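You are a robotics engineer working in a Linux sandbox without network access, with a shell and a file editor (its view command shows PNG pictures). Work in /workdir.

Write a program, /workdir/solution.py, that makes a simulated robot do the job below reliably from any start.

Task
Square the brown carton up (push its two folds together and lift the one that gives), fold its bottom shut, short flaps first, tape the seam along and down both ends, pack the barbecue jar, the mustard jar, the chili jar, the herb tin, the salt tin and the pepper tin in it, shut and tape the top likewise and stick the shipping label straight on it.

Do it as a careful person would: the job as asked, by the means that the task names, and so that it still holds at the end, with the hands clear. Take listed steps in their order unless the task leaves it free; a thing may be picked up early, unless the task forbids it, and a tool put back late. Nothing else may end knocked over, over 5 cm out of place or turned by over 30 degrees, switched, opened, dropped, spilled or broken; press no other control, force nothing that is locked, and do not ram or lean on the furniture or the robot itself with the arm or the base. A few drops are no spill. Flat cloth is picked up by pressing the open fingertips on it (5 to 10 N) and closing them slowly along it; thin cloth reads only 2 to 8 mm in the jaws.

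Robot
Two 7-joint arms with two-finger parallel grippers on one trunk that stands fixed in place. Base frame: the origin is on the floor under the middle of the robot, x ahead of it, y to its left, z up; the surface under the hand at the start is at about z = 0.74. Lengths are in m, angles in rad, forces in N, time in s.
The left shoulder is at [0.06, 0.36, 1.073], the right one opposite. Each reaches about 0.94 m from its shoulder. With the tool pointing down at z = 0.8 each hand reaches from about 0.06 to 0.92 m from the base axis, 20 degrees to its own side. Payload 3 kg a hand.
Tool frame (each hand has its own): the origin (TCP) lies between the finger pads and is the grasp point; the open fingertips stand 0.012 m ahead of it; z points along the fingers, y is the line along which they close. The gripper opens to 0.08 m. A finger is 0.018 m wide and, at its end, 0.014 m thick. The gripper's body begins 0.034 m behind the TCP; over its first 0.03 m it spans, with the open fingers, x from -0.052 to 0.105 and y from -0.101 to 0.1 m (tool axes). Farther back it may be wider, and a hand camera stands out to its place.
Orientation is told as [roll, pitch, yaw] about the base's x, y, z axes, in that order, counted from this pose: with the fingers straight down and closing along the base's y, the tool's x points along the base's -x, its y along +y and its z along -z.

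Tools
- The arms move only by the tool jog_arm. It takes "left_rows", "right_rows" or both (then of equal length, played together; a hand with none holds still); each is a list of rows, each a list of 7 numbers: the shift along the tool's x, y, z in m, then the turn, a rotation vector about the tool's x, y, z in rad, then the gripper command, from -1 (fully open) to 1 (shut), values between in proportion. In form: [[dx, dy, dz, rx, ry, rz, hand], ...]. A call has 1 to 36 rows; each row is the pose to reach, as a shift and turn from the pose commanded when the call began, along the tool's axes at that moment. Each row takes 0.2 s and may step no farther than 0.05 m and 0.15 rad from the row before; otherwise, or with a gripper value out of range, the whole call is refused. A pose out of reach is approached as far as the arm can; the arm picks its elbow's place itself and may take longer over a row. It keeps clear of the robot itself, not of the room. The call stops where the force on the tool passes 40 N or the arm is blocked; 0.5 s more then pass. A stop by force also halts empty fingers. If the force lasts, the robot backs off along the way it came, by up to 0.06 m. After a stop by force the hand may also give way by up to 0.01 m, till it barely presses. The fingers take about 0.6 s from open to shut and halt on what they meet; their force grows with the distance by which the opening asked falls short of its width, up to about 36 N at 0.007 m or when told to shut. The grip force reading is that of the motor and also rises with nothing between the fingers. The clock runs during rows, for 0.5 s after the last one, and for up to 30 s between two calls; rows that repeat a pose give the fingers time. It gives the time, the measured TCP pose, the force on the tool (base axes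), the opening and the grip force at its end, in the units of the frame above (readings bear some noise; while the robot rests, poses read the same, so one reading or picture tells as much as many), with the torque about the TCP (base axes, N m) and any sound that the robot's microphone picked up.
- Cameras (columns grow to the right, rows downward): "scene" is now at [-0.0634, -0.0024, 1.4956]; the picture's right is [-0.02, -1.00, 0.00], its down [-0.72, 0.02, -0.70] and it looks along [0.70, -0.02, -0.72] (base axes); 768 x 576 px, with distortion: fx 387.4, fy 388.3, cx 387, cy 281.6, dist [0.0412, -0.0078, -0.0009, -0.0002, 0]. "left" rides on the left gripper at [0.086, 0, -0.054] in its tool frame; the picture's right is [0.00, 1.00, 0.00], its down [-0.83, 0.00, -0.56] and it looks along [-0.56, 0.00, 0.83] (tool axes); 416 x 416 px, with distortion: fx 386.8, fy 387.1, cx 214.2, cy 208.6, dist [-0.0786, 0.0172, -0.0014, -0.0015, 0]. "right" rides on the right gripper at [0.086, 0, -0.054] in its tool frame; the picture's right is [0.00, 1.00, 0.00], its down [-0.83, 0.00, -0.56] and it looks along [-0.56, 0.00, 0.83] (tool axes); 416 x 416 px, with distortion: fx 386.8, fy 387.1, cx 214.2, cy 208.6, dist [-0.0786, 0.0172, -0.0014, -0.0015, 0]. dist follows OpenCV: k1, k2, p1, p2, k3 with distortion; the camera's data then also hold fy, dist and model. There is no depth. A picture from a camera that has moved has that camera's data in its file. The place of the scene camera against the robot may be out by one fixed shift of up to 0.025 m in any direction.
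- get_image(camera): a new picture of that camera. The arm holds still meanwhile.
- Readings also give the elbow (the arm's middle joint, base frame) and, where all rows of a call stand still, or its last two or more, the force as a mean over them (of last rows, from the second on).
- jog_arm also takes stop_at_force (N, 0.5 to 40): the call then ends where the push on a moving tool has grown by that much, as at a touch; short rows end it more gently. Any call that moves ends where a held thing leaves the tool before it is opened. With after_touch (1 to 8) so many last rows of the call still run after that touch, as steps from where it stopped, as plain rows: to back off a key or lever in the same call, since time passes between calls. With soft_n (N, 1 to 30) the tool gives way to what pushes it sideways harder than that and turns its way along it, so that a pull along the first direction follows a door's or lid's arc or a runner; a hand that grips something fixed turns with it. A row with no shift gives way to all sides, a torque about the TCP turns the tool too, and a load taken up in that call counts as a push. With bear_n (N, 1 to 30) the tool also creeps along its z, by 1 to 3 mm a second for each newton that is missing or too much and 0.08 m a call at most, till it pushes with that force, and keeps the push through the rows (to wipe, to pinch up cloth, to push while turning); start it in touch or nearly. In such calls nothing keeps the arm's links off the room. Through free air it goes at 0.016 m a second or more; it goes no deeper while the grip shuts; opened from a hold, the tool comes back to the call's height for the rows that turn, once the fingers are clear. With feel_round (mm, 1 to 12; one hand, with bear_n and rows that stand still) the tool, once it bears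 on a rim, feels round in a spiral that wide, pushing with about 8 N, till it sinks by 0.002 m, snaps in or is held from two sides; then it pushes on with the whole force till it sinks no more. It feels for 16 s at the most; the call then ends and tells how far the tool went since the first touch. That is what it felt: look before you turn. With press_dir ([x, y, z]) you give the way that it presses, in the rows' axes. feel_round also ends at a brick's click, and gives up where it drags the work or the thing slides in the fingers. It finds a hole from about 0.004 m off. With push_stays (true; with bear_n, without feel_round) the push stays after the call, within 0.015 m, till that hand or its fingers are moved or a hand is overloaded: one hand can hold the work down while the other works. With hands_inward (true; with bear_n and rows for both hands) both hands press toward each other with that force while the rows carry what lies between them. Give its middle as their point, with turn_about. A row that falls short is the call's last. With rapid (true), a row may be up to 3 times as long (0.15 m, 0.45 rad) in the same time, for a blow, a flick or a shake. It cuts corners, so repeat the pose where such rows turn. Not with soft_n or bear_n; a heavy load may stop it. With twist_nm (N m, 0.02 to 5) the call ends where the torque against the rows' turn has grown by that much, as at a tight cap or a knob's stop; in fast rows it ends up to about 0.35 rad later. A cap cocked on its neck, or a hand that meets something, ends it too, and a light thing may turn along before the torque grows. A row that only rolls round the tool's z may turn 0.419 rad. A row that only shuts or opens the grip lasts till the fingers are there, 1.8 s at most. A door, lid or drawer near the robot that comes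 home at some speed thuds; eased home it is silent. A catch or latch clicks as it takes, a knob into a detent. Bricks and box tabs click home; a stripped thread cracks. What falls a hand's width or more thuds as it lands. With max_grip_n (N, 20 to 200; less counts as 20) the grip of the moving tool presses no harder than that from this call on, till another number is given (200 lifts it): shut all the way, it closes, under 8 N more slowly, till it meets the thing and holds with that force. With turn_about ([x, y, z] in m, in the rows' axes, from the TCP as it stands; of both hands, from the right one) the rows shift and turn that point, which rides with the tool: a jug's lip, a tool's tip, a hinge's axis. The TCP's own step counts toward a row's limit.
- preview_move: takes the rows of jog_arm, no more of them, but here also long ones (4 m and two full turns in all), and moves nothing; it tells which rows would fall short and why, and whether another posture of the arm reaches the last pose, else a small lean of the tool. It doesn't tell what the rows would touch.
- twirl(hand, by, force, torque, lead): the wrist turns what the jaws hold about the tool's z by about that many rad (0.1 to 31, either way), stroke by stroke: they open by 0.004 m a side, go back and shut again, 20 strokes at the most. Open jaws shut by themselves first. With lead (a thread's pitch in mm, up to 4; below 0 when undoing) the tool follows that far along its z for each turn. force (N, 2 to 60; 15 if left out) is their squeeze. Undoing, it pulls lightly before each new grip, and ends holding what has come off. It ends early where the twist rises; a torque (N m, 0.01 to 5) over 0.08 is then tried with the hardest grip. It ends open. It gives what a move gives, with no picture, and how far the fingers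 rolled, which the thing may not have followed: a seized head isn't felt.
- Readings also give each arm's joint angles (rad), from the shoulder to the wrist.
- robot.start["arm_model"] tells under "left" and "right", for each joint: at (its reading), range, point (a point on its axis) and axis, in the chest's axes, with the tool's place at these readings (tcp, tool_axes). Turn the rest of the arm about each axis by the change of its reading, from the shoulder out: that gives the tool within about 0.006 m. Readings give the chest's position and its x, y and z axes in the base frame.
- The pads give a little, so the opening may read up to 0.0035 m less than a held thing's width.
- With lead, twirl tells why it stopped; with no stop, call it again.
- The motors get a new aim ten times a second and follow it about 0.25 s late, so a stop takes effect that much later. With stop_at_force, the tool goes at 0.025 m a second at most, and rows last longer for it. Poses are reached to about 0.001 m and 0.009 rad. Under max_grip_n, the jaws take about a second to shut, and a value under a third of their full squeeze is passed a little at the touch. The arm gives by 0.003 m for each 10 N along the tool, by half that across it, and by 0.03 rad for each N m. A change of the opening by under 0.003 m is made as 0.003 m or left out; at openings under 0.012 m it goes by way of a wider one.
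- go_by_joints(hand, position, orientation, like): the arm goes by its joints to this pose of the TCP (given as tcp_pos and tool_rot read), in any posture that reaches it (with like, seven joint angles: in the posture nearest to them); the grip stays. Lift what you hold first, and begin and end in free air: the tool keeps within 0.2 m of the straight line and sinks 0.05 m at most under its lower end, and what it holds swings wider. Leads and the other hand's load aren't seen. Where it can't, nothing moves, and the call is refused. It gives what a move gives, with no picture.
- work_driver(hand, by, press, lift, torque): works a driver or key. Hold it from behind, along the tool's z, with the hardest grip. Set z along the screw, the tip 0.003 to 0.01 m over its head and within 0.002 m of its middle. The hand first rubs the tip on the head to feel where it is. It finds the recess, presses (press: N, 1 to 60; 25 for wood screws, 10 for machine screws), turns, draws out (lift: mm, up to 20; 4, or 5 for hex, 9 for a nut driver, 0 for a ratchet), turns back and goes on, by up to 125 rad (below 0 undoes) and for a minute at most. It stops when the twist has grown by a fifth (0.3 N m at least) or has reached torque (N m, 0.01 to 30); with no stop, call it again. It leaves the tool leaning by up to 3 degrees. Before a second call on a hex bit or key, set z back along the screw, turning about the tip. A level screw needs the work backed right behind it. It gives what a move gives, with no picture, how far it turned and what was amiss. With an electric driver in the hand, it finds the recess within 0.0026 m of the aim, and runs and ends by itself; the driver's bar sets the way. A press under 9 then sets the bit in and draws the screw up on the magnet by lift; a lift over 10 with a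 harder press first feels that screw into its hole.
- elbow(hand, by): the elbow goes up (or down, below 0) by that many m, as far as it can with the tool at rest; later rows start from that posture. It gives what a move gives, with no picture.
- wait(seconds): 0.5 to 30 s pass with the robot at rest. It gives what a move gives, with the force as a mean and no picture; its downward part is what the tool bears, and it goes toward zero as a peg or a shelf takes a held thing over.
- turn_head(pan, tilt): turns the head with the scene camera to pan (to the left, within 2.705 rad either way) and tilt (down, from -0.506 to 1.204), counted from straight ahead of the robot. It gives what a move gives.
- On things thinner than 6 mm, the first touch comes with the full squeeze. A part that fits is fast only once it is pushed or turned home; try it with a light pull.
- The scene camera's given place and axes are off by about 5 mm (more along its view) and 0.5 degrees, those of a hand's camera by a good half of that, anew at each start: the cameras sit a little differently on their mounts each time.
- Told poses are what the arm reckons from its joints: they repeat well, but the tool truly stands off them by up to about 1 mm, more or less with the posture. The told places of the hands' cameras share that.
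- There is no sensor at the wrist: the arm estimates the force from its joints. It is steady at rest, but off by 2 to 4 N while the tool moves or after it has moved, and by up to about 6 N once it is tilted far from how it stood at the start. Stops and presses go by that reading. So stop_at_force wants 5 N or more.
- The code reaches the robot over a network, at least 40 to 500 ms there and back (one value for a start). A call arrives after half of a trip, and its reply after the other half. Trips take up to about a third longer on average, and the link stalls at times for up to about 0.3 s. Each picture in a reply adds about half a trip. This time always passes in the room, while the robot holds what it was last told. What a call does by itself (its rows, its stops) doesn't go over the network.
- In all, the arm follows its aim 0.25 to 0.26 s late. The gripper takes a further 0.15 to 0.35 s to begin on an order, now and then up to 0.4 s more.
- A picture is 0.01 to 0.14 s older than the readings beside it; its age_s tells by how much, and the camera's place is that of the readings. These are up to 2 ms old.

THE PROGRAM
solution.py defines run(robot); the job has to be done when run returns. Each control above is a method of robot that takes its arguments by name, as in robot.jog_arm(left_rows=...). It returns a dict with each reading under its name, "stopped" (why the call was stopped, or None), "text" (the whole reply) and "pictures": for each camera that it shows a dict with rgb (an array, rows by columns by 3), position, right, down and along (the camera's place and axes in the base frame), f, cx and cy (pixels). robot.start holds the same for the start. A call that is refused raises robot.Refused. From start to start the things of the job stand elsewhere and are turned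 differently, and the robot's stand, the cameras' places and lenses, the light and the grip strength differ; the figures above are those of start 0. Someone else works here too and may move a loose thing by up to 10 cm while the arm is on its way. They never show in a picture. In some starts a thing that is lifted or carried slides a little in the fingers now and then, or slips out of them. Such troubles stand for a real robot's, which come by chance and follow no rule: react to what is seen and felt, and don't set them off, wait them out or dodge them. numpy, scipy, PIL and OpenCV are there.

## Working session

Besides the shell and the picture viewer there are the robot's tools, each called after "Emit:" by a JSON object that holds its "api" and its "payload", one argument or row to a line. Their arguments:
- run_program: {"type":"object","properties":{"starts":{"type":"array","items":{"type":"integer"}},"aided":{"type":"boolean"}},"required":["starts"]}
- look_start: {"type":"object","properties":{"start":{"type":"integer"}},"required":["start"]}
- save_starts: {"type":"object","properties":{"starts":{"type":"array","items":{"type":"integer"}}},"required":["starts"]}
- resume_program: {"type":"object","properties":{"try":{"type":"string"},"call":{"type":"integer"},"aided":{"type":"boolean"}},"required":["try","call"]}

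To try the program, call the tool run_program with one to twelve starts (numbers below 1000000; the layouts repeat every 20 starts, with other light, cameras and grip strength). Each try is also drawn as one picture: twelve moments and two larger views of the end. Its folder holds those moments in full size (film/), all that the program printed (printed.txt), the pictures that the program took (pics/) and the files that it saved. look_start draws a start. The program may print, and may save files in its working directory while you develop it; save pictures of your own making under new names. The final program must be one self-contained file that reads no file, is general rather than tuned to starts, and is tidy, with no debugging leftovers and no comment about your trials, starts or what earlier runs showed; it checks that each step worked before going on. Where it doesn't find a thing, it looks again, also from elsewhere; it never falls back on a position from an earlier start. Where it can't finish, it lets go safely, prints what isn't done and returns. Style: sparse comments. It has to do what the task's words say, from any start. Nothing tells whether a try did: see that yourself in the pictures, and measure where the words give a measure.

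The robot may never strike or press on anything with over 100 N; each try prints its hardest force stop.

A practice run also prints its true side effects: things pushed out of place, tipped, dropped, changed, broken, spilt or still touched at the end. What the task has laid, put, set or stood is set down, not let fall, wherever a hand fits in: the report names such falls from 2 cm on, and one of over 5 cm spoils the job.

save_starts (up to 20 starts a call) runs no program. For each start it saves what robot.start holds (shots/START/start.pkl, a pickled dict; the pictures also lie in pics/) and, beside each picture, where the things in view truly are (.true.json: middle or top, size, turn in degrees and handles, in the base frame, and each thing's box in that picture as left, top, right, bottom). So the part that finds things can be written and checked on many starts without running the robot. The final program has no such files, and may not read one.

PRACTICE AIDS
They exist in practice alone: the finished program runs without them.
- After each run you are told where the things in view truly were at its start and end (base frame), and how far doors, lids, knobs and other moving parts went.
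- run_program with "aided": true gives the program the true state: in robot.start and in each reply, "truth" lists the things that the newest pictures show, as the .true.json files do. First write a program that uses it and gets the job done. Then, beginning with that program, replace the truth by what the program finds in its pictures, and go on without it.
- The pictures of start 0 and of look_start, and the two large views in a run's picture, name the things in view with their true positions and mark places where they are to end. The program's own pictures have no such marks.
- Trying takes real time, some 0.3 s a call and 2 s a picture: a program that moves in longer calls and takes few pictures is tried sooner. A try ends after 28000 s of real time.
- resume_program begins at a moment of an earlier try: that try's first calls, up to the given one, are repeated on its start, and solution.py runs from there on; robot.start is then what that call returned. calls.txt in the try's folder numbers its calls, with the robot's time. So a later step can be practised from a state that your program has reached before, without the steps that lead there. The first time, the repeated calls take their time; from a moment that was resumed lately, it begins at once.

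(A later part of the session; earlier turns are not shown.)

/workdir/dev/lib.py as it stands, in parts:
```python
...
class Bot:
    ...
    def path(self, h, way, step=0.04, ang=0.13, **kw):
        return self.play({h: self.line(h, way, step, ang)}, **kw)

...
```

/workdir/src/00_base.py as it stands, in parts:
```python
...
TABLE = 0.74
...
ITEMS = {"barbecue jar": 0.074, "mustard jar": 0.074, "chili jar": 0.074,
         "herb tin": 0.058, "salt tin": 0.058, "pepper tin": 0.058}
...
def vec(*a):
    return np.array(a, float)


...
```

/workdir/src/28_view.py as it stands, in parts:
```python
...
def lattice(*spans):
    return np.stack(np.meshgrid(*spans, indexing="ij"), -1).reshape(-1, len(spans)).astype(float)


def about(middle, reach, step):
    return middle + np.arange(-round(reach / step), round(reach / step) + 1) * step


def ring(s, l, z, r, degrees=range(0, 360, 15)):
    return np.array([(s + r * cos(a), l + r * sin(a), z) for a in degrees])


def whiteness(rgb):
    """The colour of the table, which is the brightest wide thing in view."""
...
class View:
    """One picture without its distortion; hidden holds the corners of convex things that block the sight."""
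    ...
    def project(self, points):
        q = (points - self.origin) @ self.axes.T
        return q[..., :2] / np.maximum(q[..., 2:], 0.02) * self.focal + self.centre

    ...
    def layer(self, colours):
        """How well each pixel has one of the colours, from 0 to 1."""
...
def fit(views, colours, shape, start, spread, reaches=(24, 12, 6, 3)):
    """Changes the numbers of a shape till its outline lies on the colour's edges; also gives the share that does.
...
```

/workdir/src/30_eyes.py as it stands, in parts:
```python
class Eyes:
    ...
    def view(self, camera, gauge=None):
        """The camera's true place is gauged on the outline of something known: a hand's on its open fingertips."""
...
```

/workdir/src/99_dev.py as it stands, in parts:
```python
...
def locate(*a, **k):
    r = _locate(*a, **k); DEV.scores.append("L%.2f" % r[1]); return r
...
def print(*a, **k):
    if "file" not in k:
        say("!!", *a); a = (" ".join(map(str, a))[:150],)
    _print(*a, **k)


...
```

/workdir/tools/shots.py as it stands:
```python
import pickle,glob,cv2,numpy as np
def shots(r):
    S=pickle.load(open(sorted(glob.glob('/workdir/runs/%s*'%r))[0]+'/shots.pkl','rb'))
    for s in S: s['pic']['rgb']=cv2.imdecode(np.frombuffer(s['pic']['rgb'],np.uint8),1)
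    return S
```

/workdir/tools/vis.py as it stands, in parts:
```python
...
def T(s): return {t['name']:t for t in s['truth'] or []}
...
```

Emit:
{"api": "run_program", "payload": {
  "starts": [100,101,102,103,104,105,106,107,108,109,110,111]
}}

```text
start 100: the program ran to its end; ended at 1136 s after 674 calls; force stops 0; side effects: none; picture: runs/095_start100/film.png
truly, at the start (base frame, m): brown carton middle [0.512, 0.084, 0.742], turned -61.0 degrees; barbecue jar middle [0.465, 0.264, 0.777], turned 22.0 degrees; brown carton inside top [0.473, 0.063, 0.828], turned -61.0 degrees; mustard jar middle [0.435, 0.365, 0.777], turned 168.0 degrees; chili jar middle [0.551, 0.351, 0.777], turned -133.0 degrees; herb tin middle [0.716, 0.384, 0.769], turned 56.0 degrees; salt tin middle [0.562, 0.464, 0.769], turned 70.0 degrees; pepper tin middle [0.732, 0.115, 0.769], turned 121.0 degrees; shipping label middle [0.65, -0.486, 0.815], turned -91.0 degrees; brown carton front bottom flap middle [0.43, 0.039, 0.742], turned to 0.0 degrees (shut 90.0, open 0.0); brown carton left bottom flap middle [0.417, 0.072, 0.749], turned to 0.0 degrees (shut 90.0, open 0.0); brown carton back bottom flap middle [0.511, -0.11, 0.752], turned to 0.0 degrees (shut 90.0, open 0.0); brown carton left wall middle [0.496, 0.115, 0.749], turned to 2.0 degrees (shut 90.0, open 0.0); brown carton back wall middle [0.594, -0.065, 0.752], turned to 178.0 degrees (shut 90.0, open 0.0); brown carton left top flap middle [0.575, 0.158, 0.749], turned to 0.0 degrees (shut 90.0, open 0.0); brown carton front top flap middle [0.595, 0.129, 0.742], turned to 0.0 degrees (shut 90.0, open 0.0)
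truly, at the end (base frame, m): brown carton middle [0.467, 0.08, 0.792], turned 31.0 degrees; shipping label middle [0.535, -0.025, 0.845], turned -58.0 degrees
truly, parts that move: brown carton front bottom flap turns from 90 (shut) to 0 (open) degrees: 0 at the start, -110.3 to 90.3 on the way, 90 at the end; brown carton left bottom flap turns from 90 (shut) to 0 (open) degrees: 0 at the start, 0 to 101.3 on the way, 89.7 at the end; brown carton back bottom flap turns from 90 (shut) to 0 (open) degrees: 0 at the start, -110.1 to 90.3 on the way, 90 at the end; brown carton left wall turns from 90 (shut) to 0 (open) degrees: 2 at the start, 2 to 132.5 on the way, 87.7 at the end; brown carton back wall turns from 90 (shut) to 0 (open) degrees: 178 at the start, 47.5 to 178 on the way, 92.3 at the end; brown carton left top flap turns from 90 (shut) to 0 (open) degrees: 0 at the start, -121.7 to 102.7 on the way, 89.9 at the end; brown carton front top flap turns from 90 (shut) to 0 (open) degrees: 0 at the start, -112 to 90.3 on the way, 90.2 at the end; brown carton back top flap turns from 90 (shut) to 0 (open) degrees: 0 at the start, -109.1 to 90.3 on the way, 90.2 at the end
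pack the chili jar: the chili jar has moved

start 101: the program ran to its end; ended at 1541 s after 842 calls; force stops 0; side effects: none; picture: runs/095_start101/film.png
truly, at the start (base frame, m): brown carton middle [0.57, 0.038, 0.742], turned -84.0 degrees; barbecue jar middle [0.436, 0.185, 0.777], turned 87.0 degrees; brown carton inside top [0.525, 0.034, 0.828], turned -84.0 degrees; mustard jar middle [0.772, 0.131, 0.777], turned 60.0 degrees; chili jar middle [0.611, 0.214, 0.777], turned -107.0 degrees; herb tin middle [0.473, 0.407, 0.769], turned 137.0 degrees; salt tin middle [0.515, 0.24, 0.769], turned 163.0 degrees; pepper tin middle [0.654, 0.359, 0.769], turned 146.0 degrees; shipping label middle [0.626, -0.569, 0.815], turned -99.0 degrees; brown carton back top flap middle [0.679, -0.122, 0.752], turned to 0.0 degrees (shut 90.0, open 0.0); brown carton back wall middle [0.586, -0.131, 0.752], turned to 178.0 degrees (shut 90.0, open 0.0); brown carton back bottom flap middle [0.493, -0.14, 0.752], turned to 0.0 degrees (shut 90.0, open 0.0); brown carton right bottom flap middle [0.5, -0.174, 0.745], turned to -0.0 degrees (shut 90.0, open 0.0); brown carton front top flap middle [0.663, 0.047, 0.742], turned to 0.0 degrees (shut 90.0, open 0.0); brown carton left top flap middle [0.656, 0.082, 0.749], turned to 0.0 degrees (shut 90.0, open 0.0); brown carton left wall middle [0.566, 0.073, 0.749], turned to 2.0 degrees (shut 90.0, open 0.0)
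truly, at the end (base frame, m): brown carton middle [0.502, 0.03, 0.792], turned 28.0 degrees; shipping label middle [0.564, -0.08, 0.845], turned -62.0 degrees
truly, parts that move: brown carton back top flap turns from 90 (shut) to 0 (open) degrees: 0 at the start, -108.9 to 90.3 on the way, 90.2 at the end; brown carton back wall turns from 90 (shut) to 0 (open) degrees: 178 at the start, 47.7 to 178 on the way, 92.2 at the end; brown carton back bottom flap turns from 90 (shut) to 0 (open) degrees: 0 at the start, -108.3 to 90.3 on the way, 90 at the end; brown carton right bottom flap turns from 90 (shut) to 0 (open) degrees: -0 at the start, -0.1 to 99.7 on the way, 89.7 at the end; brown carton front top flap turns from 90 (shut) to 0 (open) degrees: 0 at the start, -112.8 to 90.3 on the way, 90.2 at the end; brown carton left top flap turns from 90 (shut) to 0 (open) degrees: 0 at the start, -121 to 101.8 on the way, 89.9 at the end; brown carton left wall turns from 90 (shut) to 0 (open) degrees: 2 at the start, 2 to 132.3 on the way, 87.8 at the end; brown carton left bottom flap turns from 90 (shut) to 0 (open) degrees: 0 at the start, -0.1 to 101.2 on the way, 89.7 at the end
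pack the barbecue jar: the barbecue jar has moved
pack the barbecue jar: a move fell short (stopped in row 4 (left hand): the held thing left the tool; the commanded pose is now the measured one)
pack the chili jar: a move fell short (stopped in row 5 (left hand): the held thing left the tool; the commanded pose is now the measured one)
pack the herb tin: a move fell short (stopped in row 5 (left hand): the held thing left the tool; the commanded pose is now the measured one)

start 102: the program ran to its end; ended at 1307 s after 648 calls; force stops 0; side effects: none; picture: runs/095_start102/film.png
truly, at the start (base frame, m): brown carton middle [0.535, 0.135, 0.742], turned -90.0 degrees; barbecue jar middle [0.67, 0.317, 0.777], turned 88.0 degrees; brown carton inside top [0.49, 0.135, 0.828], turned -90.0 degrees; mustard jar middle [0.725, 0.414, 0.777], turned -127.0 degrees; chili jar middle [0.518, 0.335, 0.777], turned -136.0 degrees; herb tin middle [0.463, 0.454, 0.769], turned 24.0 degrees; salt tin middle [0.589, 0.512, 0.769], turned 24.0 degrees; pepper tin middle [0.72, 0.122, 0.769], turned 31.0 degrees; shipping label middle [0.61, -0.41, 0.815], turned -90.0 degrees; brown carton back bottom flap middle [0.441, -0.035, 0.752], turned to 0.0 degrees (shut 90.0, open 0.0); brown carton back wall middle [0.535, -0.035, 0.752], turned to 178.0 degrees (shut 90.0, open 0.0); brown carton right bottom flap middle [0.445, -0.07, 0.745], turned to -0.0 degrees (shut 90.0, open 0.0); brown carton left bottom flap middle [0.445, 0.17, 0.749], turned to 0.0 degrees (shut 90.0, open 0.0); brown carton back top flap middle [0.629, -0.035, 0.752], turned to 0.0 degrees (shut 90.0, open 0.0); brown carton front bottom flap middle [0.441, 0.135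, 0.742], turned to 0.0 degrees (shut 90.0, open 0.0); brown carton left wall middle [0.535, 0.17, 0.749], turned to 2.0 degrees (shut 90.0, open 0.0)
truly, at the end (base frame, m): brown carton middle [0.475, 0.095, 0.792], turned 30.0 degrees; shipping label middle [0.55, -0.007, 0.845], turned -59.0 degrees
truly, parts that move: brown carton back bottom flap turns from 90 (shut) to 0 (open) degrees: 0 at the start, -110 to 90.3 on the way, 90 at the end; brown carton back wall turns from 90 (shut) to 0 (open) degrees: 178 at the start, 46.6 to 178 on the way, 92.3 at the end; brown carton right bottom flap turns from 90 (shut) to 0 (open) degrees: -0 at the start, -0 to 100.8 on the way, 89.7 at the end; brown carton left bottom flap turns from 90 (shut) to 0 (open) degrees: 0 at the start, -0.3 to 101.9 on the way, 89.7 at the end; brown carton back top flap turns from 90 (shut) to 0 (open) degrees: 0 at the start, -111.1 to 90.3 on the way, 90.2 at the end; brown carton front bottom flap turns from 90 (shut) to 0 (open) degrees: 0 at the start, -111.8 to 90.3 on the way, 90 at the end; brown carton left wall turns from 90 (shut) to 0 (open) degrees: 2 at the start, 2 to 133.4 on the way, 87.7 at the end; brown carton left top flap turns from 90 (shut) to 0 (open) degrees: 0 at the start, -122.5 to 101.3 on the way, 89.9 at the end

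start 103: the program ran to its end; ended at 1196 s after 614 calls; force stops 0; side effects: none; picture: runs/095_start103/film.png
truly, at the start (base frame, m): barbecue jar middle [0.417, 0.307, 0.777], turned 112.0 degrees; brown carton inside top [0.54, 0.135, 0.828], turned -90.0 degrees; mustard jar middle [0.588, 0.349, 0.777], turned -132.0 degrees; chili jar middle [0.678, 0.365, 0.777], turned 127.0 degrees; herb tin middle [0.502, 0.483, 0.769], turned -10.0 degrees; salt tin middle [0.583, 0.492, 0.769], turned 85.0 degrees; pepper tin middle [0.663, 0.483, 0.769], turned -163.0 degrees; shipping label middle [0.66, -0.41, 0.815], turned -90.0 degrees; brown carton back wall middle [0.585, -0.035, 0.752], turned to 178.0 degrees (shut 90.0, open 0.0); brown carton back top flap middle [0.679, -0.035, 0.752], turned to 0.0 degrees (shut 90.0, open 0.0); brown carton back bottom flap middle [0.491, -0.035, 0.752], turned to 0.0 degrees (shut 90.0, open 0.0); brown carton front top flap middle [0.679, 0.135, 0.742], turned to 0.0 degrees (shut 90.0, open 0.0); brown carton left wall middle [0.585, 0.17, 0.749], turned to 2.0 degrees (shut 90.0, open 0.0); brown carton right bottom flap middle [0.495, -0.07, 0.745], turned to -0.0 degrees (shut 90.0, open 0.0); brown carton left top flap middle [0.675, 0.17, 0.749], turned to 0.0 degrees (shut 90.0, open 0.0); brown carton front bottom flap middle [0.491, 0.135, 0.742], turned to 0.0 degrees (shut 90.0, open 0.0)
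truly, at the end (base frame, m): brown carton middle [0.507, 0.095, 0.792], turned 26.0 degrees; shipping label middle [0.571, -0.018, 0.845], turned -64.0 degrees
truly, parts that move: brown carton back wall turns from 90 (shut) to 0 (open) degrees: 178 at the start, 47 to 178 on the way, 91 at the end; brown carton back top flap turns from 90 (shut) to 0 (open) degrees: 0 at the start, -110.7 to 90.3 on the way, 90.2 at the end; brown carton back bottom flap turns from 90 (shut) to 0 (open) degrees: 0 at the start, -110.7 to 90.3 on the way, 90 at the end; brown carton front top flap turns from 90 (shut) to 0 (open) degrees: 0 at the start, -111.3 to 90.3 on the way, 90.2 at the end; brown carton left wall turns from 90 (shut) to 0 (open) degrees: 2 at the start, 2 to 133 on the way, 89 at the end; brown carton right bottom flap turns from 90 (shut) to 0 (open) degrees: -0 at the start, -0 to 100.3 on the way, 89.7 at the end; brown carton left top flap turns from 90 (shut) to 0 (open) degrees: 0 at the start, -122.3 to 103 on the way, 89.9 at the end; brown carton front bottom flap turns from 90 (shut) to 0 (open) degrees: 0 at the start, -110.6 to 90.3 on the way, 90 at the end

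start 104: the program ran to its end; ended at 1266 s after 741 calls; force stops 0; side effects: none; picture: runs/095_start104/film.png
truly, at the start (base frame, m): brown carton middle [0.585, 0.035, 0.742], turned -90.0 degrees; barbecue jar middle [0.671, 0.405, 0.777], turned -100.0 degrees; brown carton inside top [0.54, 0.035, 0.828], turned -90.0 degrees; mustard jar middle [0.768, 0.135, 0.777], turned 111.0 degrees; chili jar middle [0.772, -0.035, 0.777], turned 102.0 degrees; herb tin middle [0.582, 0.281, 0.769], turned 166.0 degrees; salt tin middle [0.483, 0.392, 0.769], turned 5.0 degrees; pepper tin middle [0.716, 0.299, 0.769], turned 125.0 degrees; shipping label middle [0.66, -0.51, 0.815], turned -90.0 degrees; brown carton back wall middle [0.585, -0.135, 0.752], turned to 178.0 degrees (shut 90.0, open 0.0); brown carton back bottom flap middle [0.491, -0.135, 0.752], turned to 0.0 degrees (shut 90.0, open 0.0); brown carton right bottom flap middle [0.495, -0.17, 0.745], turned to -0.0 degrees (shut 90.0, open 0.0); brown carton back top flap middle [0.679, -0.135, 0.752], turned to 0.0 degrees (shut 90.0, open 0.0); brown carton front bottom flap middle [0.491, 0.035, 0.742], turned to 0.0 degrees (shut 90.0, open 0.0); red tape gun middle [0.584, -0.361, 0.769], turned 10.0 degrees; brown carton left wall middle [0.585, 0.07, 0.749], turned to 2.0 degrees (shut 90.0, open 0.0)
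truly, at the end (base frame, m): brown carton middle [0.486, 0.023, 0.792], turned 30.0 degrees; shipping label middle [0.551, -0.081, 0.845], turned -59.0 degrees
truly, parts that move: brown carton back wall turns from 90 (shut) to 0 (open) degrees: 178 at the start, 46.7 to 178 on the way, 92.1 at the end; brown carton back bottom flap turns from 90 (shut) to 0 (open) degrees: 0 at the start, -110.8 to 90.3 on the way, 90 at the end; brown carton right bottom flap turns from 90 (shut) to 0 (open) degrees: -0 at the start, -0 to 101.2 on the way, 89.7 at the end; brown carton back top flap turns from 90 (shut) to 0 (open) degrees: 0 at the start, -110.8 to 90.3 on the way, 90.2 at the end; brown carton front bottom flap turns from 90 (shut) to 0 (open) degrees: 0 at the start, -110.8 to 90.3 on the way, 90 at the end; brown carton left wall turns from 90 (shut) to 0 (open) degrees: 2 at the start, 2 to 133.3 on the way, 87.9 at the end; brown carton left bottom flap turns from 90 (shut) to 0 (open) degrees: 0 at the start, 0 to 100.5 on the way, 89.7 at the end; brown carton left top flap turns from 90 (shut) to 0 (open) degrees: 0 at the start, -121.8 to 102.7 on the way, 89.9 at the end
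clear the work place: a move fell short (stopped in row 4 (left hand): the held thing left the tool; the commanded pose is now the measured one)
pack the herb tin: a move fell short (stopped in row 4 (left hand): the held thing left the tool; the commanded pose is now the measured one)
pack the salt tin: a move fell short (stopped in row 5 (left hand): the held thing left the tool; the commanded pose is now the measured one)
pack the salt tin: a move fell short (stopped in row 5 (left hand): the held thing left the tool; the commanded pose is now the measured one)

start 105: the program ran to its end; ended at 1250 s after 656 calls; force stops 0; side effects: none; picture: runs/095_start105/film.png
truly, at the start (base frame, m): barbecue jar middle [0.557, 0.36, 0.777], turned 21.0 degrees; brown carton inside top [0.44, -0.015, 0.828], turned -90.0 degrees; mustard jar middle [0.566, 0.267, 0.777], turned -2.0 degrees; chili jar middle [0.673, 0.063, 0.777], turned 95.0 degrees; herb tin middle [0.639, 0.19, 0.769], turned -44.0 degrees; salt tin middle [0.486, 0.218, 0.769], turned -149.0 degrees; pepper tin middle [0.64, 0.307, 0.769], turned 97.0 degrees; shipping label middle [0.56, -0.56, 0.815], turned -90.0 degrees; brown carton back top flap middle [0.579, -0.185, 0.752], turned to 0.0 degrees (shut 90.0, open 0.0); brown carton back wall middle [0.485, -0.185, 0.752], turned to 178.0 degrees (shut 90.0, open 0.0); brown carton back bottom flap middle [0.391, -0.185, 0.752], turned to 0.0 degrees (shut 90.0, open 0.0); brown carton front top flap middle [0.579, -0.015, 0.742], turned to 0.0 degrees (shut 90.0, open 0.0); red tape gun middle [0.484, -0.411, 0.769], turned 10.0 degrees; brown carton left top flap middle [0.575, 0.02, 0.749], turned to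 0.0 degrees (shut 90.0, open 0.0); brown carton left wall middle [0.485, 0.02, 0.749], turned to 2.0 degrees (shut 90.0, open 0.0); brown carton front bottom flap middle [0.391, -0.015, 0.742], turned to 0.0 degrees (shut 90.0, open 0.0)
truly, at the end (base frame, m): brown carton middle [0.47, 0.022, 0.792], turned 32.0 degrees; shipping label middle [0.539, -0.088, 0.845], turned -57.0 degrees; red tape gun middle [0.488, -0.41, 0.769], turned 10.0 degrees
truly, parts that move: brown carton back top flap turns from 90 (shut) to 0 (open) degrees: 0 at the start, -109.5 to 90.3 on the way, 90.2 at the end; brown carton back wall turns from 90 (shut) to 0 (open) degrees: 178 at the start, 47 to 178 on the way, 92.2 at the end; brown carton back bottom flap turns from 90 (shut) to 0 (open) degrees: 0 at the start, -108.4 to 90.3 on the way, 90 at the end; brown carton front top flap turns from 90 (shut) to 0 (open) degrees: 0 at the start, -112.9 to 90.3 on the way, 90.2 at the end; brown carton left top flap turns from 90 (shut) to 0 (open) degrees: 0 at the start, -122.7 to 101.5 on the way, 89.9 at the end; brown carton left wall turns from 90 (shut) to 0 (open) degrees: 2 at the start, 2 to 133 on the way, 87.8 at the end; brown carton front bottom flap turns from 90 (shut) to 0 (open) degrees: 0 at the start, -112 to 90.3 on the way, 90 at the end; brown carton left bottom flap turns from 90 (shut) to 0 (open) degrees: 0 at the start, -0.1 to 100.3 on the way, 89.7 at the end

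start 106: the program ran to its end; ended at 1077 s after 634 calls; force stops 0; side effects: none; picture: runs/095_start106/film.png
truly, at the start (base frame, m): brown carton middle [0.677, 0.0, 0.742], turned -98.0 degrees; barbecue jar middle [0.647, 0.296, 0.777], turned -136.0 degrees; brown carton inside top [0.633, 0.006, 0.828], turned -98.0 degrees; mustard jar middle [0.597, 0.207, 0.777], turned -13.0 degrees; chili jar middle [0.825, 0.217, 0.777], turned 161.0 degrees; herb tin middle [0.637, 0.394, 0.769], turned -154.0 degrees; salt tin middle [0.496, 0.239, 0.769], turned -9.0 degrees; pepper tin middle [0.733, 0.369, 0.769], turned -159.0 degrees; shipping label middle [0.583, -0.546, 0.815], turned -60.0 degrees; brown carton back wall middle [0.652, -0.168, 0.752], turned to 178.0 degrees (shut 90.0, open 0.0); brown carton back top flap middle [0.745, -0.182, 0.752], turned to 0.0 degrees (shut 90.0, open 0.0); brown carton back bottom flap middle [0.559, -0.155, 0.752], turned to 0.0 degrees (shut 90.0, open 0.0); red tape gun middle [0.651, -0.372, 0.769], turned 0.0 degrees; brown carton front top flap middle [0.77, -0.014, 0.742], turned to 0.0 degrees (shut 90.0, open 0.0); brown carton front bottom flap middle [0.584, 0.013, 0.742], turned to 0.0 degrees (shut 90.0, open 0.0); brown carton left wall middle [0.682, 0.034, 0.749], turned to 2.0 degrees (shut 90.0, open 0.0)
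truly, at the end (base frame, m): brown carton middle [0.53, 0.046, 0.792], turned 23.0 degrees; shipping label middle [0.585, -0.072, 0.845], turned -67.0 degrees
truly, parts that move: brown carton back wall turns from 90 (shut) to 0 (open) degrees: 178 at the start, 47.6 to 178 on the way, 92.2 at the end; brown carton back top flap turns from 90 (shut) to 0 (open) degrees: 0 at the start, -109.4 to 90.3 on the way, 90.2 at the end; brown carton back bottom flap turns from 90 (shut) to 0 (open) degrees: 0 at the start, -109.6 to 90.3 on the way, 90 at the end; brown carton front top flap turns from 90 (shut) to 0 (open) degrees: 0 at the start, -112.1 to 90.3 on the way, 90.2 at the end; brown carton front bottom flap turns from 90 (shut) to 0 (open) degrees: 0 at the start, -111.2 to 90.3 on the way, 90 at the end; brown carton left wall turns from 90 (shut) to 0 (open) degrees: 2 at the start, 2 to 132.4 on the way, 87.8 at the end; brown carton left bottom flap turns from 90 (shut) to 0 (open) degrees: 0 at the start, -0.7 to 102.1 on the way, 89.7 at the end; brown carton right bottom flap turns from 90 (shut) to 0 (open) degrees: -0 at the start, -0.2 to 100.4 on the way, 89.7 at the end
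stick the label on: a move fell short (out of reach)

start 107: the program ran to its end; ended at 306 s after 240 calls; force stops 0; side effects: none; picture: runs/095_start107/film.png
truly, at the start (base frame, m): brown carton middle [0.635, 0.035, 0.742], turned -90.0 degrees; barbecue jar middle [0.475, 0.208, 0.777], turned 119.0 degrees; brown carton inside top [0.59, 0.035, 0.828], turned -90.0 degrees; mustard jar middle [0.526, 0.408, 0.777], turned 84.0 degrees; chili jar middle [0.788, 0.212, 0.777], turned 157.0 degrees; herb tin middle [0.491, 0.33, 0.769], turned 177.0 degrees; salt tin middle [0.621, 0.337, 0.769], turned -174.0 degrees; pepper tin middle [0.824, 0.04, 0.769], turned -138.0 degrees; shipping label middle [0.71, -0.51, 0.815], turned -90.0 degrees; brown carton back bottom flap middle [0.541, -0.135, 0.752], turned to 0.0 degrees (shut 90.0, open 0.0); brown carton right bottom flap middle [0.545, -0.17, 0.745], turned to -0.0 degrees (shut 90.0, open 0.0); brown carton back wall middle [0.635, -0.135, 0.752], turned to 178.0 degrees (shut 90.0, open 0.0); brown carton front bottom flap middle [0.541, 0.035, 0.742], turned to 0.0 degrees (shut 90.0, open 0.0); brown carton left bottom flap middle [0.545, 0.07, 0.749], turned to 0.0 degrees (shut 90.0, open 0.0); brown carton left wall middle [0.635, 0.07, 0.749], turned to 2.0 degrees (shut 90.0, open 0.0); brown carton back top flap middle [0.729, -0.135, 0.752], turned to 0.0 degrees (shut 90.0, open 0.0)
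truly, at the end (base frame, m): brown carton middle [0.635, 0.035, 0.742], turned -90.0 degrees; barbecue jar middle [0.475, 0.208, 0.777], turned 119.0 degrees; brown carton inside top [0.59, 0.035, 0.828], turned -90.0 degrees; mustard jar middle [0.526, 0.408, 0.777], turned 84.0 degrees; chili jar middle [0.788, 0.212, 0.777], turned 157.0 degrees; herb tin middle [0.491, 0.33, 0.769], turned 177.0 degrees; salt tin middle [0.621, 0.337, 0.769], turned -174.0 degrees; pepper tin middle [0.824, 0.04, 0.769], turned -138.0 degrees; shipping label middle [0.71, -0.51, 0.815], turned -90.0 degrees
truly, parts that move: brown carton back bottom flap turns from 90 (shut) to 0 (open) degrees: 0 at the start, 0 to 0 on the way, 0 at the end; brown carton right bottom flap turns from 90 (shut) to 0 (open) degrees: -0 at the start, -0 to -0 on the way, -0 at the end; brown carton back wall turns from 90 (shut) to 0 (open) degrees: 178 at the start, 178 to 178 on the way, 178 at the end; brown carton front bottom flap turns from 90 (shut) to 0 (open) degrees: 0 at the start, 0 to 0 on the way, 0 at the end; brown carton left bottom flap turns from 90 (shut) to 0 (open) degrees: 0 at the start, 0 to 0 on the way, 0 at the end; brown carton left wall turns from 90 (shut) to 0 (open) degrees: 2 at the start, 2 to 2 on the way, 2 at the end; brown carton back top flap turns from 90 (shut) to 0 (open) degrees: 0 at the start, 0 to 0 on the way, 0 at the end; brown carton left top flap turns from 90 (shut) to 0 (open) degrees: 0 at the start, 0 to 0 on the way, 0 at the end
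find the things: can't find the pepper tin
find the things: can't find the pepper tin
find the things: can't find the pepper tin
find the things: can't find the pepper tin
find the things: can't find the pepper tin
find the things: can't find the pepper tin
find the things: can't find the pepper tin
find the things: can't find the pepper tin
Not done: find the things, clear the work place, square the carton up, stand the carton on its head, turn the carton to the work place, fold the bottom shut, tape the bottom, put the tape gun back, turn the carton upright, open the top flaps, pack the barbecue jar, pack the mustard jar, pack the chili jar, pack the herb tin, pack the salt tin, pack the pepper tin, fold the top shut, tape the top, put the tape gun back again, stick the label on, take the hands away

start 108: the program ran to its end; ended at 1194 s after 694 calls; force stops 0; side effects: none; picture: runs/095_start108/film.png
truly, at the start (base frame, m): brown carton middle [0.455, -0.023, 0.742], turned -79.0 degrees; barbecue jar middle [0.366, 0.253, 0.777], turned 128.0 degrees; brown carton inside top [0.412, -0.031, 0.828], turned -79.0 degrees; mustard jar middle [0.423, 0.34, 0.777], turned -105.0 degrees; chili jar middle [0.671, -0.009, 0.777], turned 131.0 degrees; herb tin middle [0.561, 0.23, 0.769], turned 112.0 degrees; salt tin middle [0.477, 0.199, 0.769], turned 140.0 degrees; pepper tin middle [0.637, 0.271, 0.769], turned 90.0 degrees; shipping label middle [0.498, -0.589, 0.815], turned -74.0 degrees; brown carton back wall middle [0.488, -0.189, 0.752], turned to 178.0 degrees (shut 90.0, open 0.0); brown carton back top flap middle [0.58, -0.171, 0.752], turned to 0.0 degrees (shut 90.0, open 0.0); brown carton back bottom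 flap middle [0.396, -0.207, 0.752], turned to 0.0 degrees (shut 90.0, open 0.0); red tape gun middle [0.548, -0.378, 0.769], turned 12.0 degrees; brown carton front top flap middle [0.548, -0.005, 0.742], turned to 0.0 degrees (shut 90.0, open 0.0); brown carton left top flap middle [0.537, 0.029, 0.749], turned to 0.0 degrees (shut 90.0, open 0.0); brown carton front bottom flap middle [0.363, -0.041, 0.742], turned to 0.0 degrees (shut 90.0, open 0.0)
truly, at the end (base frame, m): brown carton middle [0.479, 0.028, 0.792], turned 32.0 degrees; shipping label middle [0.551, -0.077, 0.845], turned -58.0 degrees; label feeder middle [0.523, -0.582, 0.777], turned -74.0 degrees
truly, parts that move: brown carton back wall turns from 90 (shut) to 0 (open) degrees: 178 at the start, 47 to 178 on the way, 92.3 at the end; brown carton back top flap turns from 90 (shut) to 0 (open) degrees: 0 at the start, -110 to 90.3 on the way, 90.2 at the end; brown carton back bottom flap turns from 90 (shut) to 0 (open) degrees: 0 at the start, -110.1 to 90.3 on the way, 90 at the end; brown carton front top flap turns from 90 (shut) to 0 (open) degrees: 0 at the start, -112.5 to 90.3 on the way, 90.2 at the end; brown carton left top flap turns from 90 (shut) to 0 (open) degrees: 0 at the start, -122.4 to 102.6 on the way, 89.9 at the end; brown carton front bottom flap turns from 90 (shut) to 0 (open) degrees: 0 at the start, -111.1 to 90.3 on the way, 90 at the end; brown carton left wall turns from 90 (shut) to 0 (open) degrees: 2 at the start, 2 to 133 on the way, 87.7 at the end; brown carton left bottom flap turns from 90 (shut) to 0 (open) degrees: 0 at the start, 0 to 99.8 on the way, 89.7 at the end
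clear the work place: the herb tin has moved

start 109: the program ran to its end; ended at 1115 s after 655 calls; force stops 0; side effects: none; picture: runs/095_start109/film.png
truly, at the start (base frame, m): brown carton middle [0.46, -0.076, 0.742], turned -102.0 degrees; barbecue jar middle [0.346, 0.117, 0.777], turned -92.0 degrees; brown carton inside top [0.416, -0.066, 0.828], turned -102.0 degrees; mustard jar middle [0.543, 0.105, 0.777], turned -172.0 degrees; chili jar middle [0.432, 0.271, 0.777], turned -162.0 degrees; herb tin middle [0.453, 0.141, 0.769], turned 4.0 degrees; salt tin middle [0.535, 0.269, 0.769], turned 177.0 degrees; pepper tin middle [0.612, 0.3, 0.769], turned 110.0 degrees; shipping label middle [0.446, -0.664, 0.815], turned -80.0 degrees; brown carton back top flap middle [0.515, -0.262, 0.752], turned to 0.0 degrees (shut 90.0, open 0.0); brown carton front top flap middle [0.551, -0.096, 0.742], turned to 0.0 degrees (shut 90.0, open 0.0); leaflet middle [0.826, -0.122, 0.873], turned -84.0 degrees; brown carton back wall middle [0.424, -0.242, 0.752], turned to 178.0 degrees (shut 90.0, open 0.0); brown carton left top flap middle [0.555, -0.061, 0.749], turned to 0.0 degrees (shut 90.0, open 0.0); red tape gun middle [0.537, -0.446, 0.769], turned 4.0 degrees; brown carton left wall middle [0.467, -0.042, 0.749], turned to 2.0 degrees (shut 90.0, open 0.0)
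truly, at the end (base frame, m): brown carton middle [0.472, 0.022, 0.792], turned 32.0 degrees; shipping label middle [0.541, -0.086, 0.845], turned -58.0 degrees; label feeder middle [0.472, -0.659, 0.777], turned -80.0 degrees
truly, parts that move: brown carton back top flap turns from 90 (shut) to 0 (open) degrees: 0 at the start, -109.5 to 90.3 on the way, 90.2 at the end; brown carton front top flap turns from 90 (shut) to 0 (open) degrees: 0 at the start, -111.5 to 90.3 on the way, 90.2 at the end; brown carton back wall turns from 90 (shut) to 0 (open) degrees: 178 at the start, 48 to 178 on the way, 91.1 at the end; brown carton left top flap turns from 90 (shut) to 0 (open) degrees: 0 at the start, -122 to 102 on the way, 89.9 at the end; brown carton left wall turns from 90 (shut) to 0 (open) degrees: 2 at the start, 2 to 132 on the way, 88.9 at the end; brown carton left bottom flap turns from 90 (shut) to 0 (open) degrees: 0 at the start, 0 to 101.1 on the way, 89.7 at the end; brown carton back bottom flap turns from 90 (shut) to 0 (open) degrees: 0 at the start, -109.7 to 90.3 on the way, 90 at the end; brown carton front bottom flap turns from 90 (shut) to 0 (open) degrees: 0 at the start, -110.8 to 90.3 on the way, 90 at the end

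start 110: the program ran to its end; ended at 1039 s after 638 calls; force stops 0; side effects: none; picture: runs/095_start110/film.png
truly, at the start (base frame, m): barbecue jar middle [0.595, 0.448, 0.777], turned 152.0 degrees; brown carton inside top [0.54, 0.085, 0.828], turned -90.0 degrees; mustard jar middle [0.58, 0.275, 0.777], turned -69.0 degrees; chili jar middle [0.697, 0.26, 0.777], turned -79.0 degrees; herb tin middle [0.433, 0.273, 0.769], turned 63.0 degrees; salt tin middle [0.523, 0.354, 0.769], turned -112.0 degrees; pepper tin middle [0.748, 0.397, 0.769], turned 5.0 degrees; shipping label middle [0.66, -0.46, 0.815], turned -90.0 degrees; brown carton back bottom flap middle [0.491, -0.085, 0.752], turned to 0.0 degrees (shut 90.0, open 0.0); brown carton back wall middle [0.585, -0.085, 0.752], turned to 178.0 degrees (shut 90.0, open 0.0); brown carton front bottom flap middle [0.491, 0.085, 0.742], turned to 0.0 degrees (shut 90.0, open 0.0); brown carton left bottom flap middle [0.495, 0.12, 0.749], turned to 0.0 degrees (shut 90.0, open 0.0); brown carton back top flap middle [0.679, -0.085, 0.752], turned to 0.0 degrees (shut 90.0, open 0.0); brown carton left wall middle [0.585, 0.12, 0.749], turned to 2.0 degrees (shut 90.0, open 0.0); brown carton front top flap middle [0.679, 0.085, 0.742], turned to 0.0 degrees (shut 90.0, open 0.0); brown carton left top flap middle [0.675, 0.12, 0.749], turned to 0.0 degrees (shut 90.0, open 0.0)
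truly, at the end (base frame, m): brown carton middle [0.504, 0.08, 0.792], turned 27.0 degrees; shipping label middle [0.568, -0.028, 0.845], turned -63.0 degrees
truly, parts that move: brown carton back bottom flap turns from 90 (shut) to 0 (open) degrees: 0 at the start, -109.3 to 90.3 on the way, 90 at the end; brown carton back wall turns from 90 (shut) to 0 (open) degrees: 178 at the start, 46.5 to 178 on the way, 90.5 at the end; brown carton front bottom flap turns from 90 (shut) to 0 (open) degrees: 0 at the start, -109.7 to 90.3 on the way, 90 at the end; brown carton left bottom flap turns from 90 (shut) to 0 (open) degrees: 0 at the start, -0.2 to 100.8 on the way, 89.7 at the end; brown carton back top flap turns from 90 (shut) to 0 (open) degrees: 0 at the start, -110 to 90.3 on the way, 90.2 at the end; brown carton left wall turns from 90 (shut) to 0 (open) degrees: 2 at the start, 2 to 133.5 on the way, 89.5 at the end; brown carton front top flap turns from 90 (shut) to 0 (open) degrees: 0 at the start, -110.6 to 90.3 on the way, 90.2 at the end; brown carton left top flap turns from 90 (shut) to 0 (open) degrees: 0 at the start, -121.3 to 102.7 on the way, 89.9 at the end

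start 111: the program ran to its end; ended at 1386 s after 743 calls; force stops 0; side effects: none; picture: runs/095_start111/film.png
truly, at the start (base frame, m): barbecue jar middle [0.346, 0.262, 0.777], turned 147.0 degrees; brown carton inside top [0.375, -0.048, 0.828], turned -75.0 degrees; mustard jar middle [0.427, 0.173, 0.777], turned 6.0 degrees; chili jar middle [0.569, 0.246, 0.777], turned 2.0 degrees; herb tin middle [0.301, 0.145, 0.769], turned 83.0 degrees; salt tin middle [0.552, 0.141, 0.769], turned -26.0 degrees; pepper tin middle [0.481, 0.309, 0.769], turned 132.0 degrees; shipping label middle [0.437, -0.573, 0.815], turned -99.0 degrees; brown carton back top flap middle [0.551, -0.178, 0.752], turned to 0.0 degrees (shut 90.0, open 0.0); brown carton back wall middle [0.461, -0.202, 0.752], turned to 178.0 degrees (shut 90.0, open 0.0); leaflet middle [0.781, -0.097, 0.873], turned -81.0 degrees; brown carton back bottom flap middle [0.37, -0.225, 0.752], turned to 0.0 degrees (shut 90.0, open 0.0); brown carton front top flap middle [0.509, -0.014, 0.742], turned to 0.0 degrees (shut 90.0, open 0.0); red tape gun middle [0.551, -0.433, 0.769], turned 0.0 degrees; brown carton left top flap middle [0.496, 0.019, 0.749], turned to 0.0 degrees (shut 90.0, open 0.0); brown carton left wall middle [0.409, -0.003, 0.749], turned to 2.0 degrees (shut 90.0, open 0.0)
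truly, at the end (base frame, m): brown carton middle [0.427, 0.078, 0.792], turned 37.0 degrees; shipping label middle [0.514, -0.017, 0.845], turned -52.0 degrees; label feeder middle [0.463, -0.577, 0.777], turned -99.0 degrees
truly, parts that move: brown carton back top flap turns from 90 (shut) to 0 (open) degrees: 0 at the start, -109.9 to 90.3 on the way, 90.2 at the end; brown carton back wall turns from 90 (shut) to 0 (open) degrees: 178 at the start, 47.3 to 178 on the way, 92.2 at the end; brown carton back bottom flap turns from 90 (shut) to 0 (open) degrees: 0 at the start, -108.3 to 90.3 on the way, 90 at the end; brown carton front top flap turns from 90 (shut) to 0 (open) degrees: 0 at the start, -111.7 to 90.3 on the way, 90.2 at the end; brown carton left top flap turns from 90 (shut) to 0 (open) degrees: 0 at the start, -122.5 to 100.6 on the way, 89.9 at the end; brown carton left wall turns from 90 (shut) to 0 (open) degrees: 2 at the start, 2 to 132.7 on the way, 87.8 at the end; brown carton left bottom flap turns from 90 (shut) to 0 (open) degrees: 0 at the start, 0 to 102.2 on the way, 89.7 at the end; brown carton front bottom flap turns from 90 (shut) to 0 (open) degrees: 0 at the start, -110.8 to 90.3 on the way, 90 at the end
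clear the work place: the mustard jar has moved
stick the label on: a move fell short (out of reach)
```

```bash
cd /workdir && ls runs/095_start107/pics | grep png | head -12 | tr '\n' ' '; python3 - <<'E'
from PIL import Image
import glob
f=sorted(glob.glob('/workdir/runs/095_start107/pics/*scene.png'))
c=Image.new('RGB',(1280,480))
c.paste(Image.open(f[2]).crop((240,150,480,330)).resize((640,480),Image.BICUBIC),(0,0)); c.paste(Image.open(f[2]).resize((640,480)),(640,0)); c.save('/workdir/v/a.png')
E
for s in 106 111; do grep -n -i -B2 -A1 "out of reach" runs/095_start$s/calls.txt | cut -c1-260; done; tail -3 runs/095_start106/calls.txt | cut -c1-200
```

```text
000_left.png 000_right.png 000_scene.png 010_scene.png 019_left.png 020_right.png 027_scene.png 029_scene.png 031_scene.png 033_scene.png 035_scene.png 037_scene.png 632 1074.7 s jog_arm
633 1076.3 s go_by_joints
634 1077.1 s jog_arm
```

View /workdir/v/a.png

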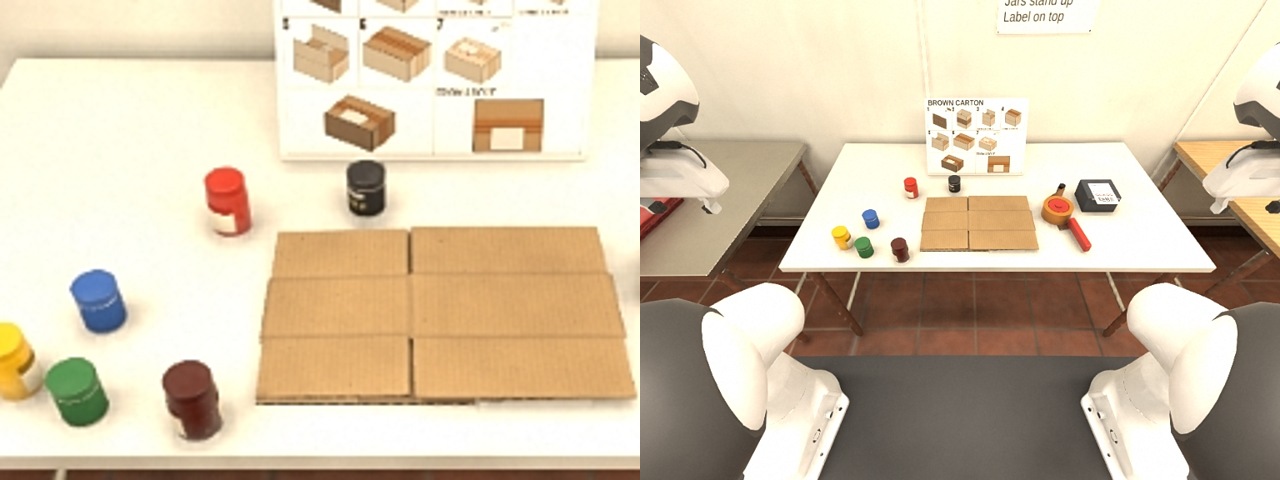

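```bash
cd /workdir && cat tools/data.py | head -30; cat tools/regress.py | head -50; cat runs/095_start107/pics/027_scene.json | cut -c1-400; ls shots | tr '\n' ' '
```

```text
import pickle,glob,json,numpy as np
def start(s):
    S=pickle.load(open('/workdir/shots/%d/start.pkl'%s,'rb')); T={}
    for f in glob.glob('/workdir/shots/%d/pics/*.true.json'%s):
        d=json.load(open(f))
        for t in (d if isinstance(d,list) else d['things']):
            if 'scene' in f or t['name'] not in T: T[t['name']]=dict(t,scene='scene' in f)
    return S,T
"""regress.py RUNGLOB...: reruns the two-view finders on stored shots"""
import sys,os; os.environ['OMP_NUM_THREADS']=os.environ['OPENBLAS_NUM_THREADS']='1'; sys.path.insert(0,'/workdir/tools')
import vis; from vis import *
from multiprocessing import Pool
cv2.setNumThreads(1)
def one(run):
    S=shots(run); E=Eyes(None); out=[]; last=[]
    s0=vis.search
    def spy(*a,**k):
        r=s0(*a,**k); last.append(r[1]); return r
    vis.search=spy
    for a,b in zip(S,S[1:]):
        if a.get('what') in ('box','flat','tube') and b.get('what')==a['what'] and (a['cam'],b['cam'])==HANDS and b['call']==a['call']+1:
            t={**T(a),**T(b)}.get('brown carton inside')
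            G=Place(*a['guess'][0],a['guess'][1],a['guess'][2]); last.clear()
            f=getattr(E,a['what'])(views_of(S,[a['call'],b['call']]),G); e=h=np.nan
            if t and f:
                yaw=t['yaw']+90*(a['what']!='box'); P=Place(*t['top'][:2],yaw)
                p=P.at(0.045,-0.085) if a['what']=='flat' else P.at(0.045) if a['what']=='tube' else P.at()
                e=norm(f.xy-p[:2])*1000; h=(f.heading-yaw+90)%180-90
            out.append((run,a['call'],a['what'],last[0],e,h,None if not f else f.flaps))
    vis.search=s0
    return out
if __name__=='__main__':
    runs=sorted(d[14:] for g in sys.argv[2:] for d in glob.glob('/workdir/runs/'+g))
    R=sum(Pool(os.cpu_count()).map(one,runs),[]); pickle.dump(R,open(sys.argv[1],'wb'))
    for w in ('flat','tube','box'):
        a=np.array([r[3:6] for r in R if r[2]==w])
        print(w,len(a),'share p0,2,10,50',np.percentile(a[:,0],[0,2,10,50]),'err p50,90,100',np.nanpercentile(a[:,1],[50,90,100]),'deg',np.nanpercentile(abs(a[:,2]),[50,90,100]))
{"position": [-0.0669, -0.0001, 1.4904], "right": [-0.0008, -1.0, 0.0], "down": [-0.7516, 0.0006, -0.6596], "along": [0.6596, -0.0005, -0.7516], "f": 320.8, "cx": 387.0, "cy": 281.6, "fy": 321.6, "dist": [0.0412, -0.0078, -0.0009, -0.0002, 0], "model": "radial", "age_s": 0.032}
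0 1 10 11 12 13 14 15 16 17 18 19 2 3 4 5 6 7 8 9 
```

Emit:
{"api": "save_starts", "payload": {
  "starts": [1000,1001,1002,1003,1004,1005,1006,1007,1008,1009,1010,1011,1012,1013,1014,1015,1016,1017,1018,1019]
}}

```text
shots/1000: start.pkl, pics/000_scene.true.json, pics/000_right.true.json, pics/000_left.true.json
shots/1001: start.pkl, pics/000_scene.true.json, pics/000_right.true.json, pics/000_left.true.json
shots/1002: start.pkl, pics/000_scene.true.json, pics/000_right.true.json, pics/000_left.true.json
shots/1003: start.pkl, pics/000_scene.true.json, pics/000_right.true.json, pics/000_left.true.json
shots/1004: start.pkl, pics/000_scene.true.json, pics/000_right.true.json, pics/000_left.true.json
shots/1005: start.pkl, pics/000_scene.true.json, pics/000_right.true.json, pics/000_left.true.json
shots/1006: start.pkl, pics/000_scene.true.json, pics/000_right.true.json, pics/000_left.true.json
shots/1007: start.pkl, pics/000_scene.true.json, pics/000_right.true.json, pics/000_left.true.json
shots/1008: start.pkl, pics/000_scene.true.json, pics/000_right.true.json, pics/000_left.true.json
shots/1009: start.pkl, pics/000_scene.true.json, pics/000_right.true.json, pics/000_left.true.json
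shots/1010: start.pkl, pics/000_scene.true.json, pics/000_right.true.json, pics/000_left.true.json
shots/1011: start.pkl, pics/000_scene.true.json, pics/000_right.true.json, pics/000_left.true.json
shots/1012: start.pkl, pics/000_scene.true.json, pics/000_right.true.json, pics/000_left.true.json
shots/1013: start.pkl, pics/000_scene.true.json, pics/000_right.true.json, pics/000_left.true.json
shots/1014: start.pkl, pics/000_scene.true.json, pics/000_right.true.json, pics/000_left.true.json
shots/1015: start.pkl, pics/000_scene.true.json, pics/000_right.true.json, pics/000_left.true.json
shots/1016: start.pkl, pics/000_scene.true.json, pics/000_right.true.json, pics/000_left.true.json
shots/1017: start.pkl, pics/000_scene.true.json, pics/000_right.true.json, pics/000_left.true.json
shots/1018: start.pkl, pics/000_scene.true.json, pics/000_right.true.json, pics/000_left.true.json
shots/1019: start.pkl, pics/000_scene.true.json, pics/000_right.true.json, pics/000_left.true.json
```

```bash
cd /workdir && cat > tools/pic.py <<'E'
import sys; sys.path.insert(0,'/workdir/tools')
from vis import *
import json
def load(path):
    d=json.load(open(path+'.json')); d['rgb']=np.array(Image.open(path+'.png').convert('RGB')); return d
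def lid(view,name,spots,base=0):
    z=base+ITEMS[name]
    away = np.degrees(np.arctan2(*(spots - view.origin[:2]).T[::-1]))
    pts = np.vstack([ring(0, 0, z, 0.019, range(0, 360, 30)), ring(0, 0, z, 0.008, range(0, 360, 90))])
    place, score = locate([(view, name, True, pts), (view, name, False, ring(0, 0, z, 0.032, range(-105, 106, 15)))], np.c_[spots, away])
    q, share = fit([view], name, lambda x, y: [ring(x, y, TABLE + z, 0.0247)], (place.x, place.y), (0.005, 0.005), (6, 3))
    return q,score,share
E
python3 - <<'E'
import sys; sys.path.insert(0,'/workdir/tools')
from pic import *
p=load('/workdir/runs/095_start107/pics/027_scene'); W=whiteness(p['rgb']); print(W)
v=View(p,W,np.zeros(3))
for name,c in (('pepper tin',(0.824,0.04)),('chili jar',(0.788,0.212))):
    print(lid(v,name,lattice(about(c[0],0.05,0.005),about(c[1],0.05,0.005))), lid(v,name,lattice(np.arange(0.44,1.14,0.005),np.arange(-0.25,0.65,0.005))))
u,w=v.project(vec(0.824,0.04,0.798)).round().astype(int)
print(np.round(v.rgb[w-4:w+5:2,u],2)); print(np.round(v.tint[w-4:w+5:2,u],2)); print(v.layer('pepper tin')[w-6:w+7,u].round(2))
E
```

```text
[255. 255. 243.]
(array([0.853, 0.038]), 0.32060906291007996, np.float64(0.8333333333333334)) (array([0.855, 0.038]), 0.30732861161231995, np.float64(0.7916666666666666))
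(array([0.817, 0.214]), 0.96055006980896, np.float64(0.7083333333333334)) (array([0.817, 0.214]), 0.9394747018814087, np.float64(0.6666666666666666))
[[0.33 0.3  0.28]
 [0.36 0.32 0.3 ]
 [0.33 0.28 0.25]
 [0.46 0.41 0.36]
 [0.51 0.46 0.4 ]]
[[ 0.11 -0.07]
 [ 0.11 -0.06]
 [ 0.14 -0.14]
 [ 0.12 -0.13]
 [ 0.1  -0.13]]
[0.48 0.42 0.38 0.46 0.41 0.1  0.03 0.05 0.06 0.   0.05 0.   0.  ]
```

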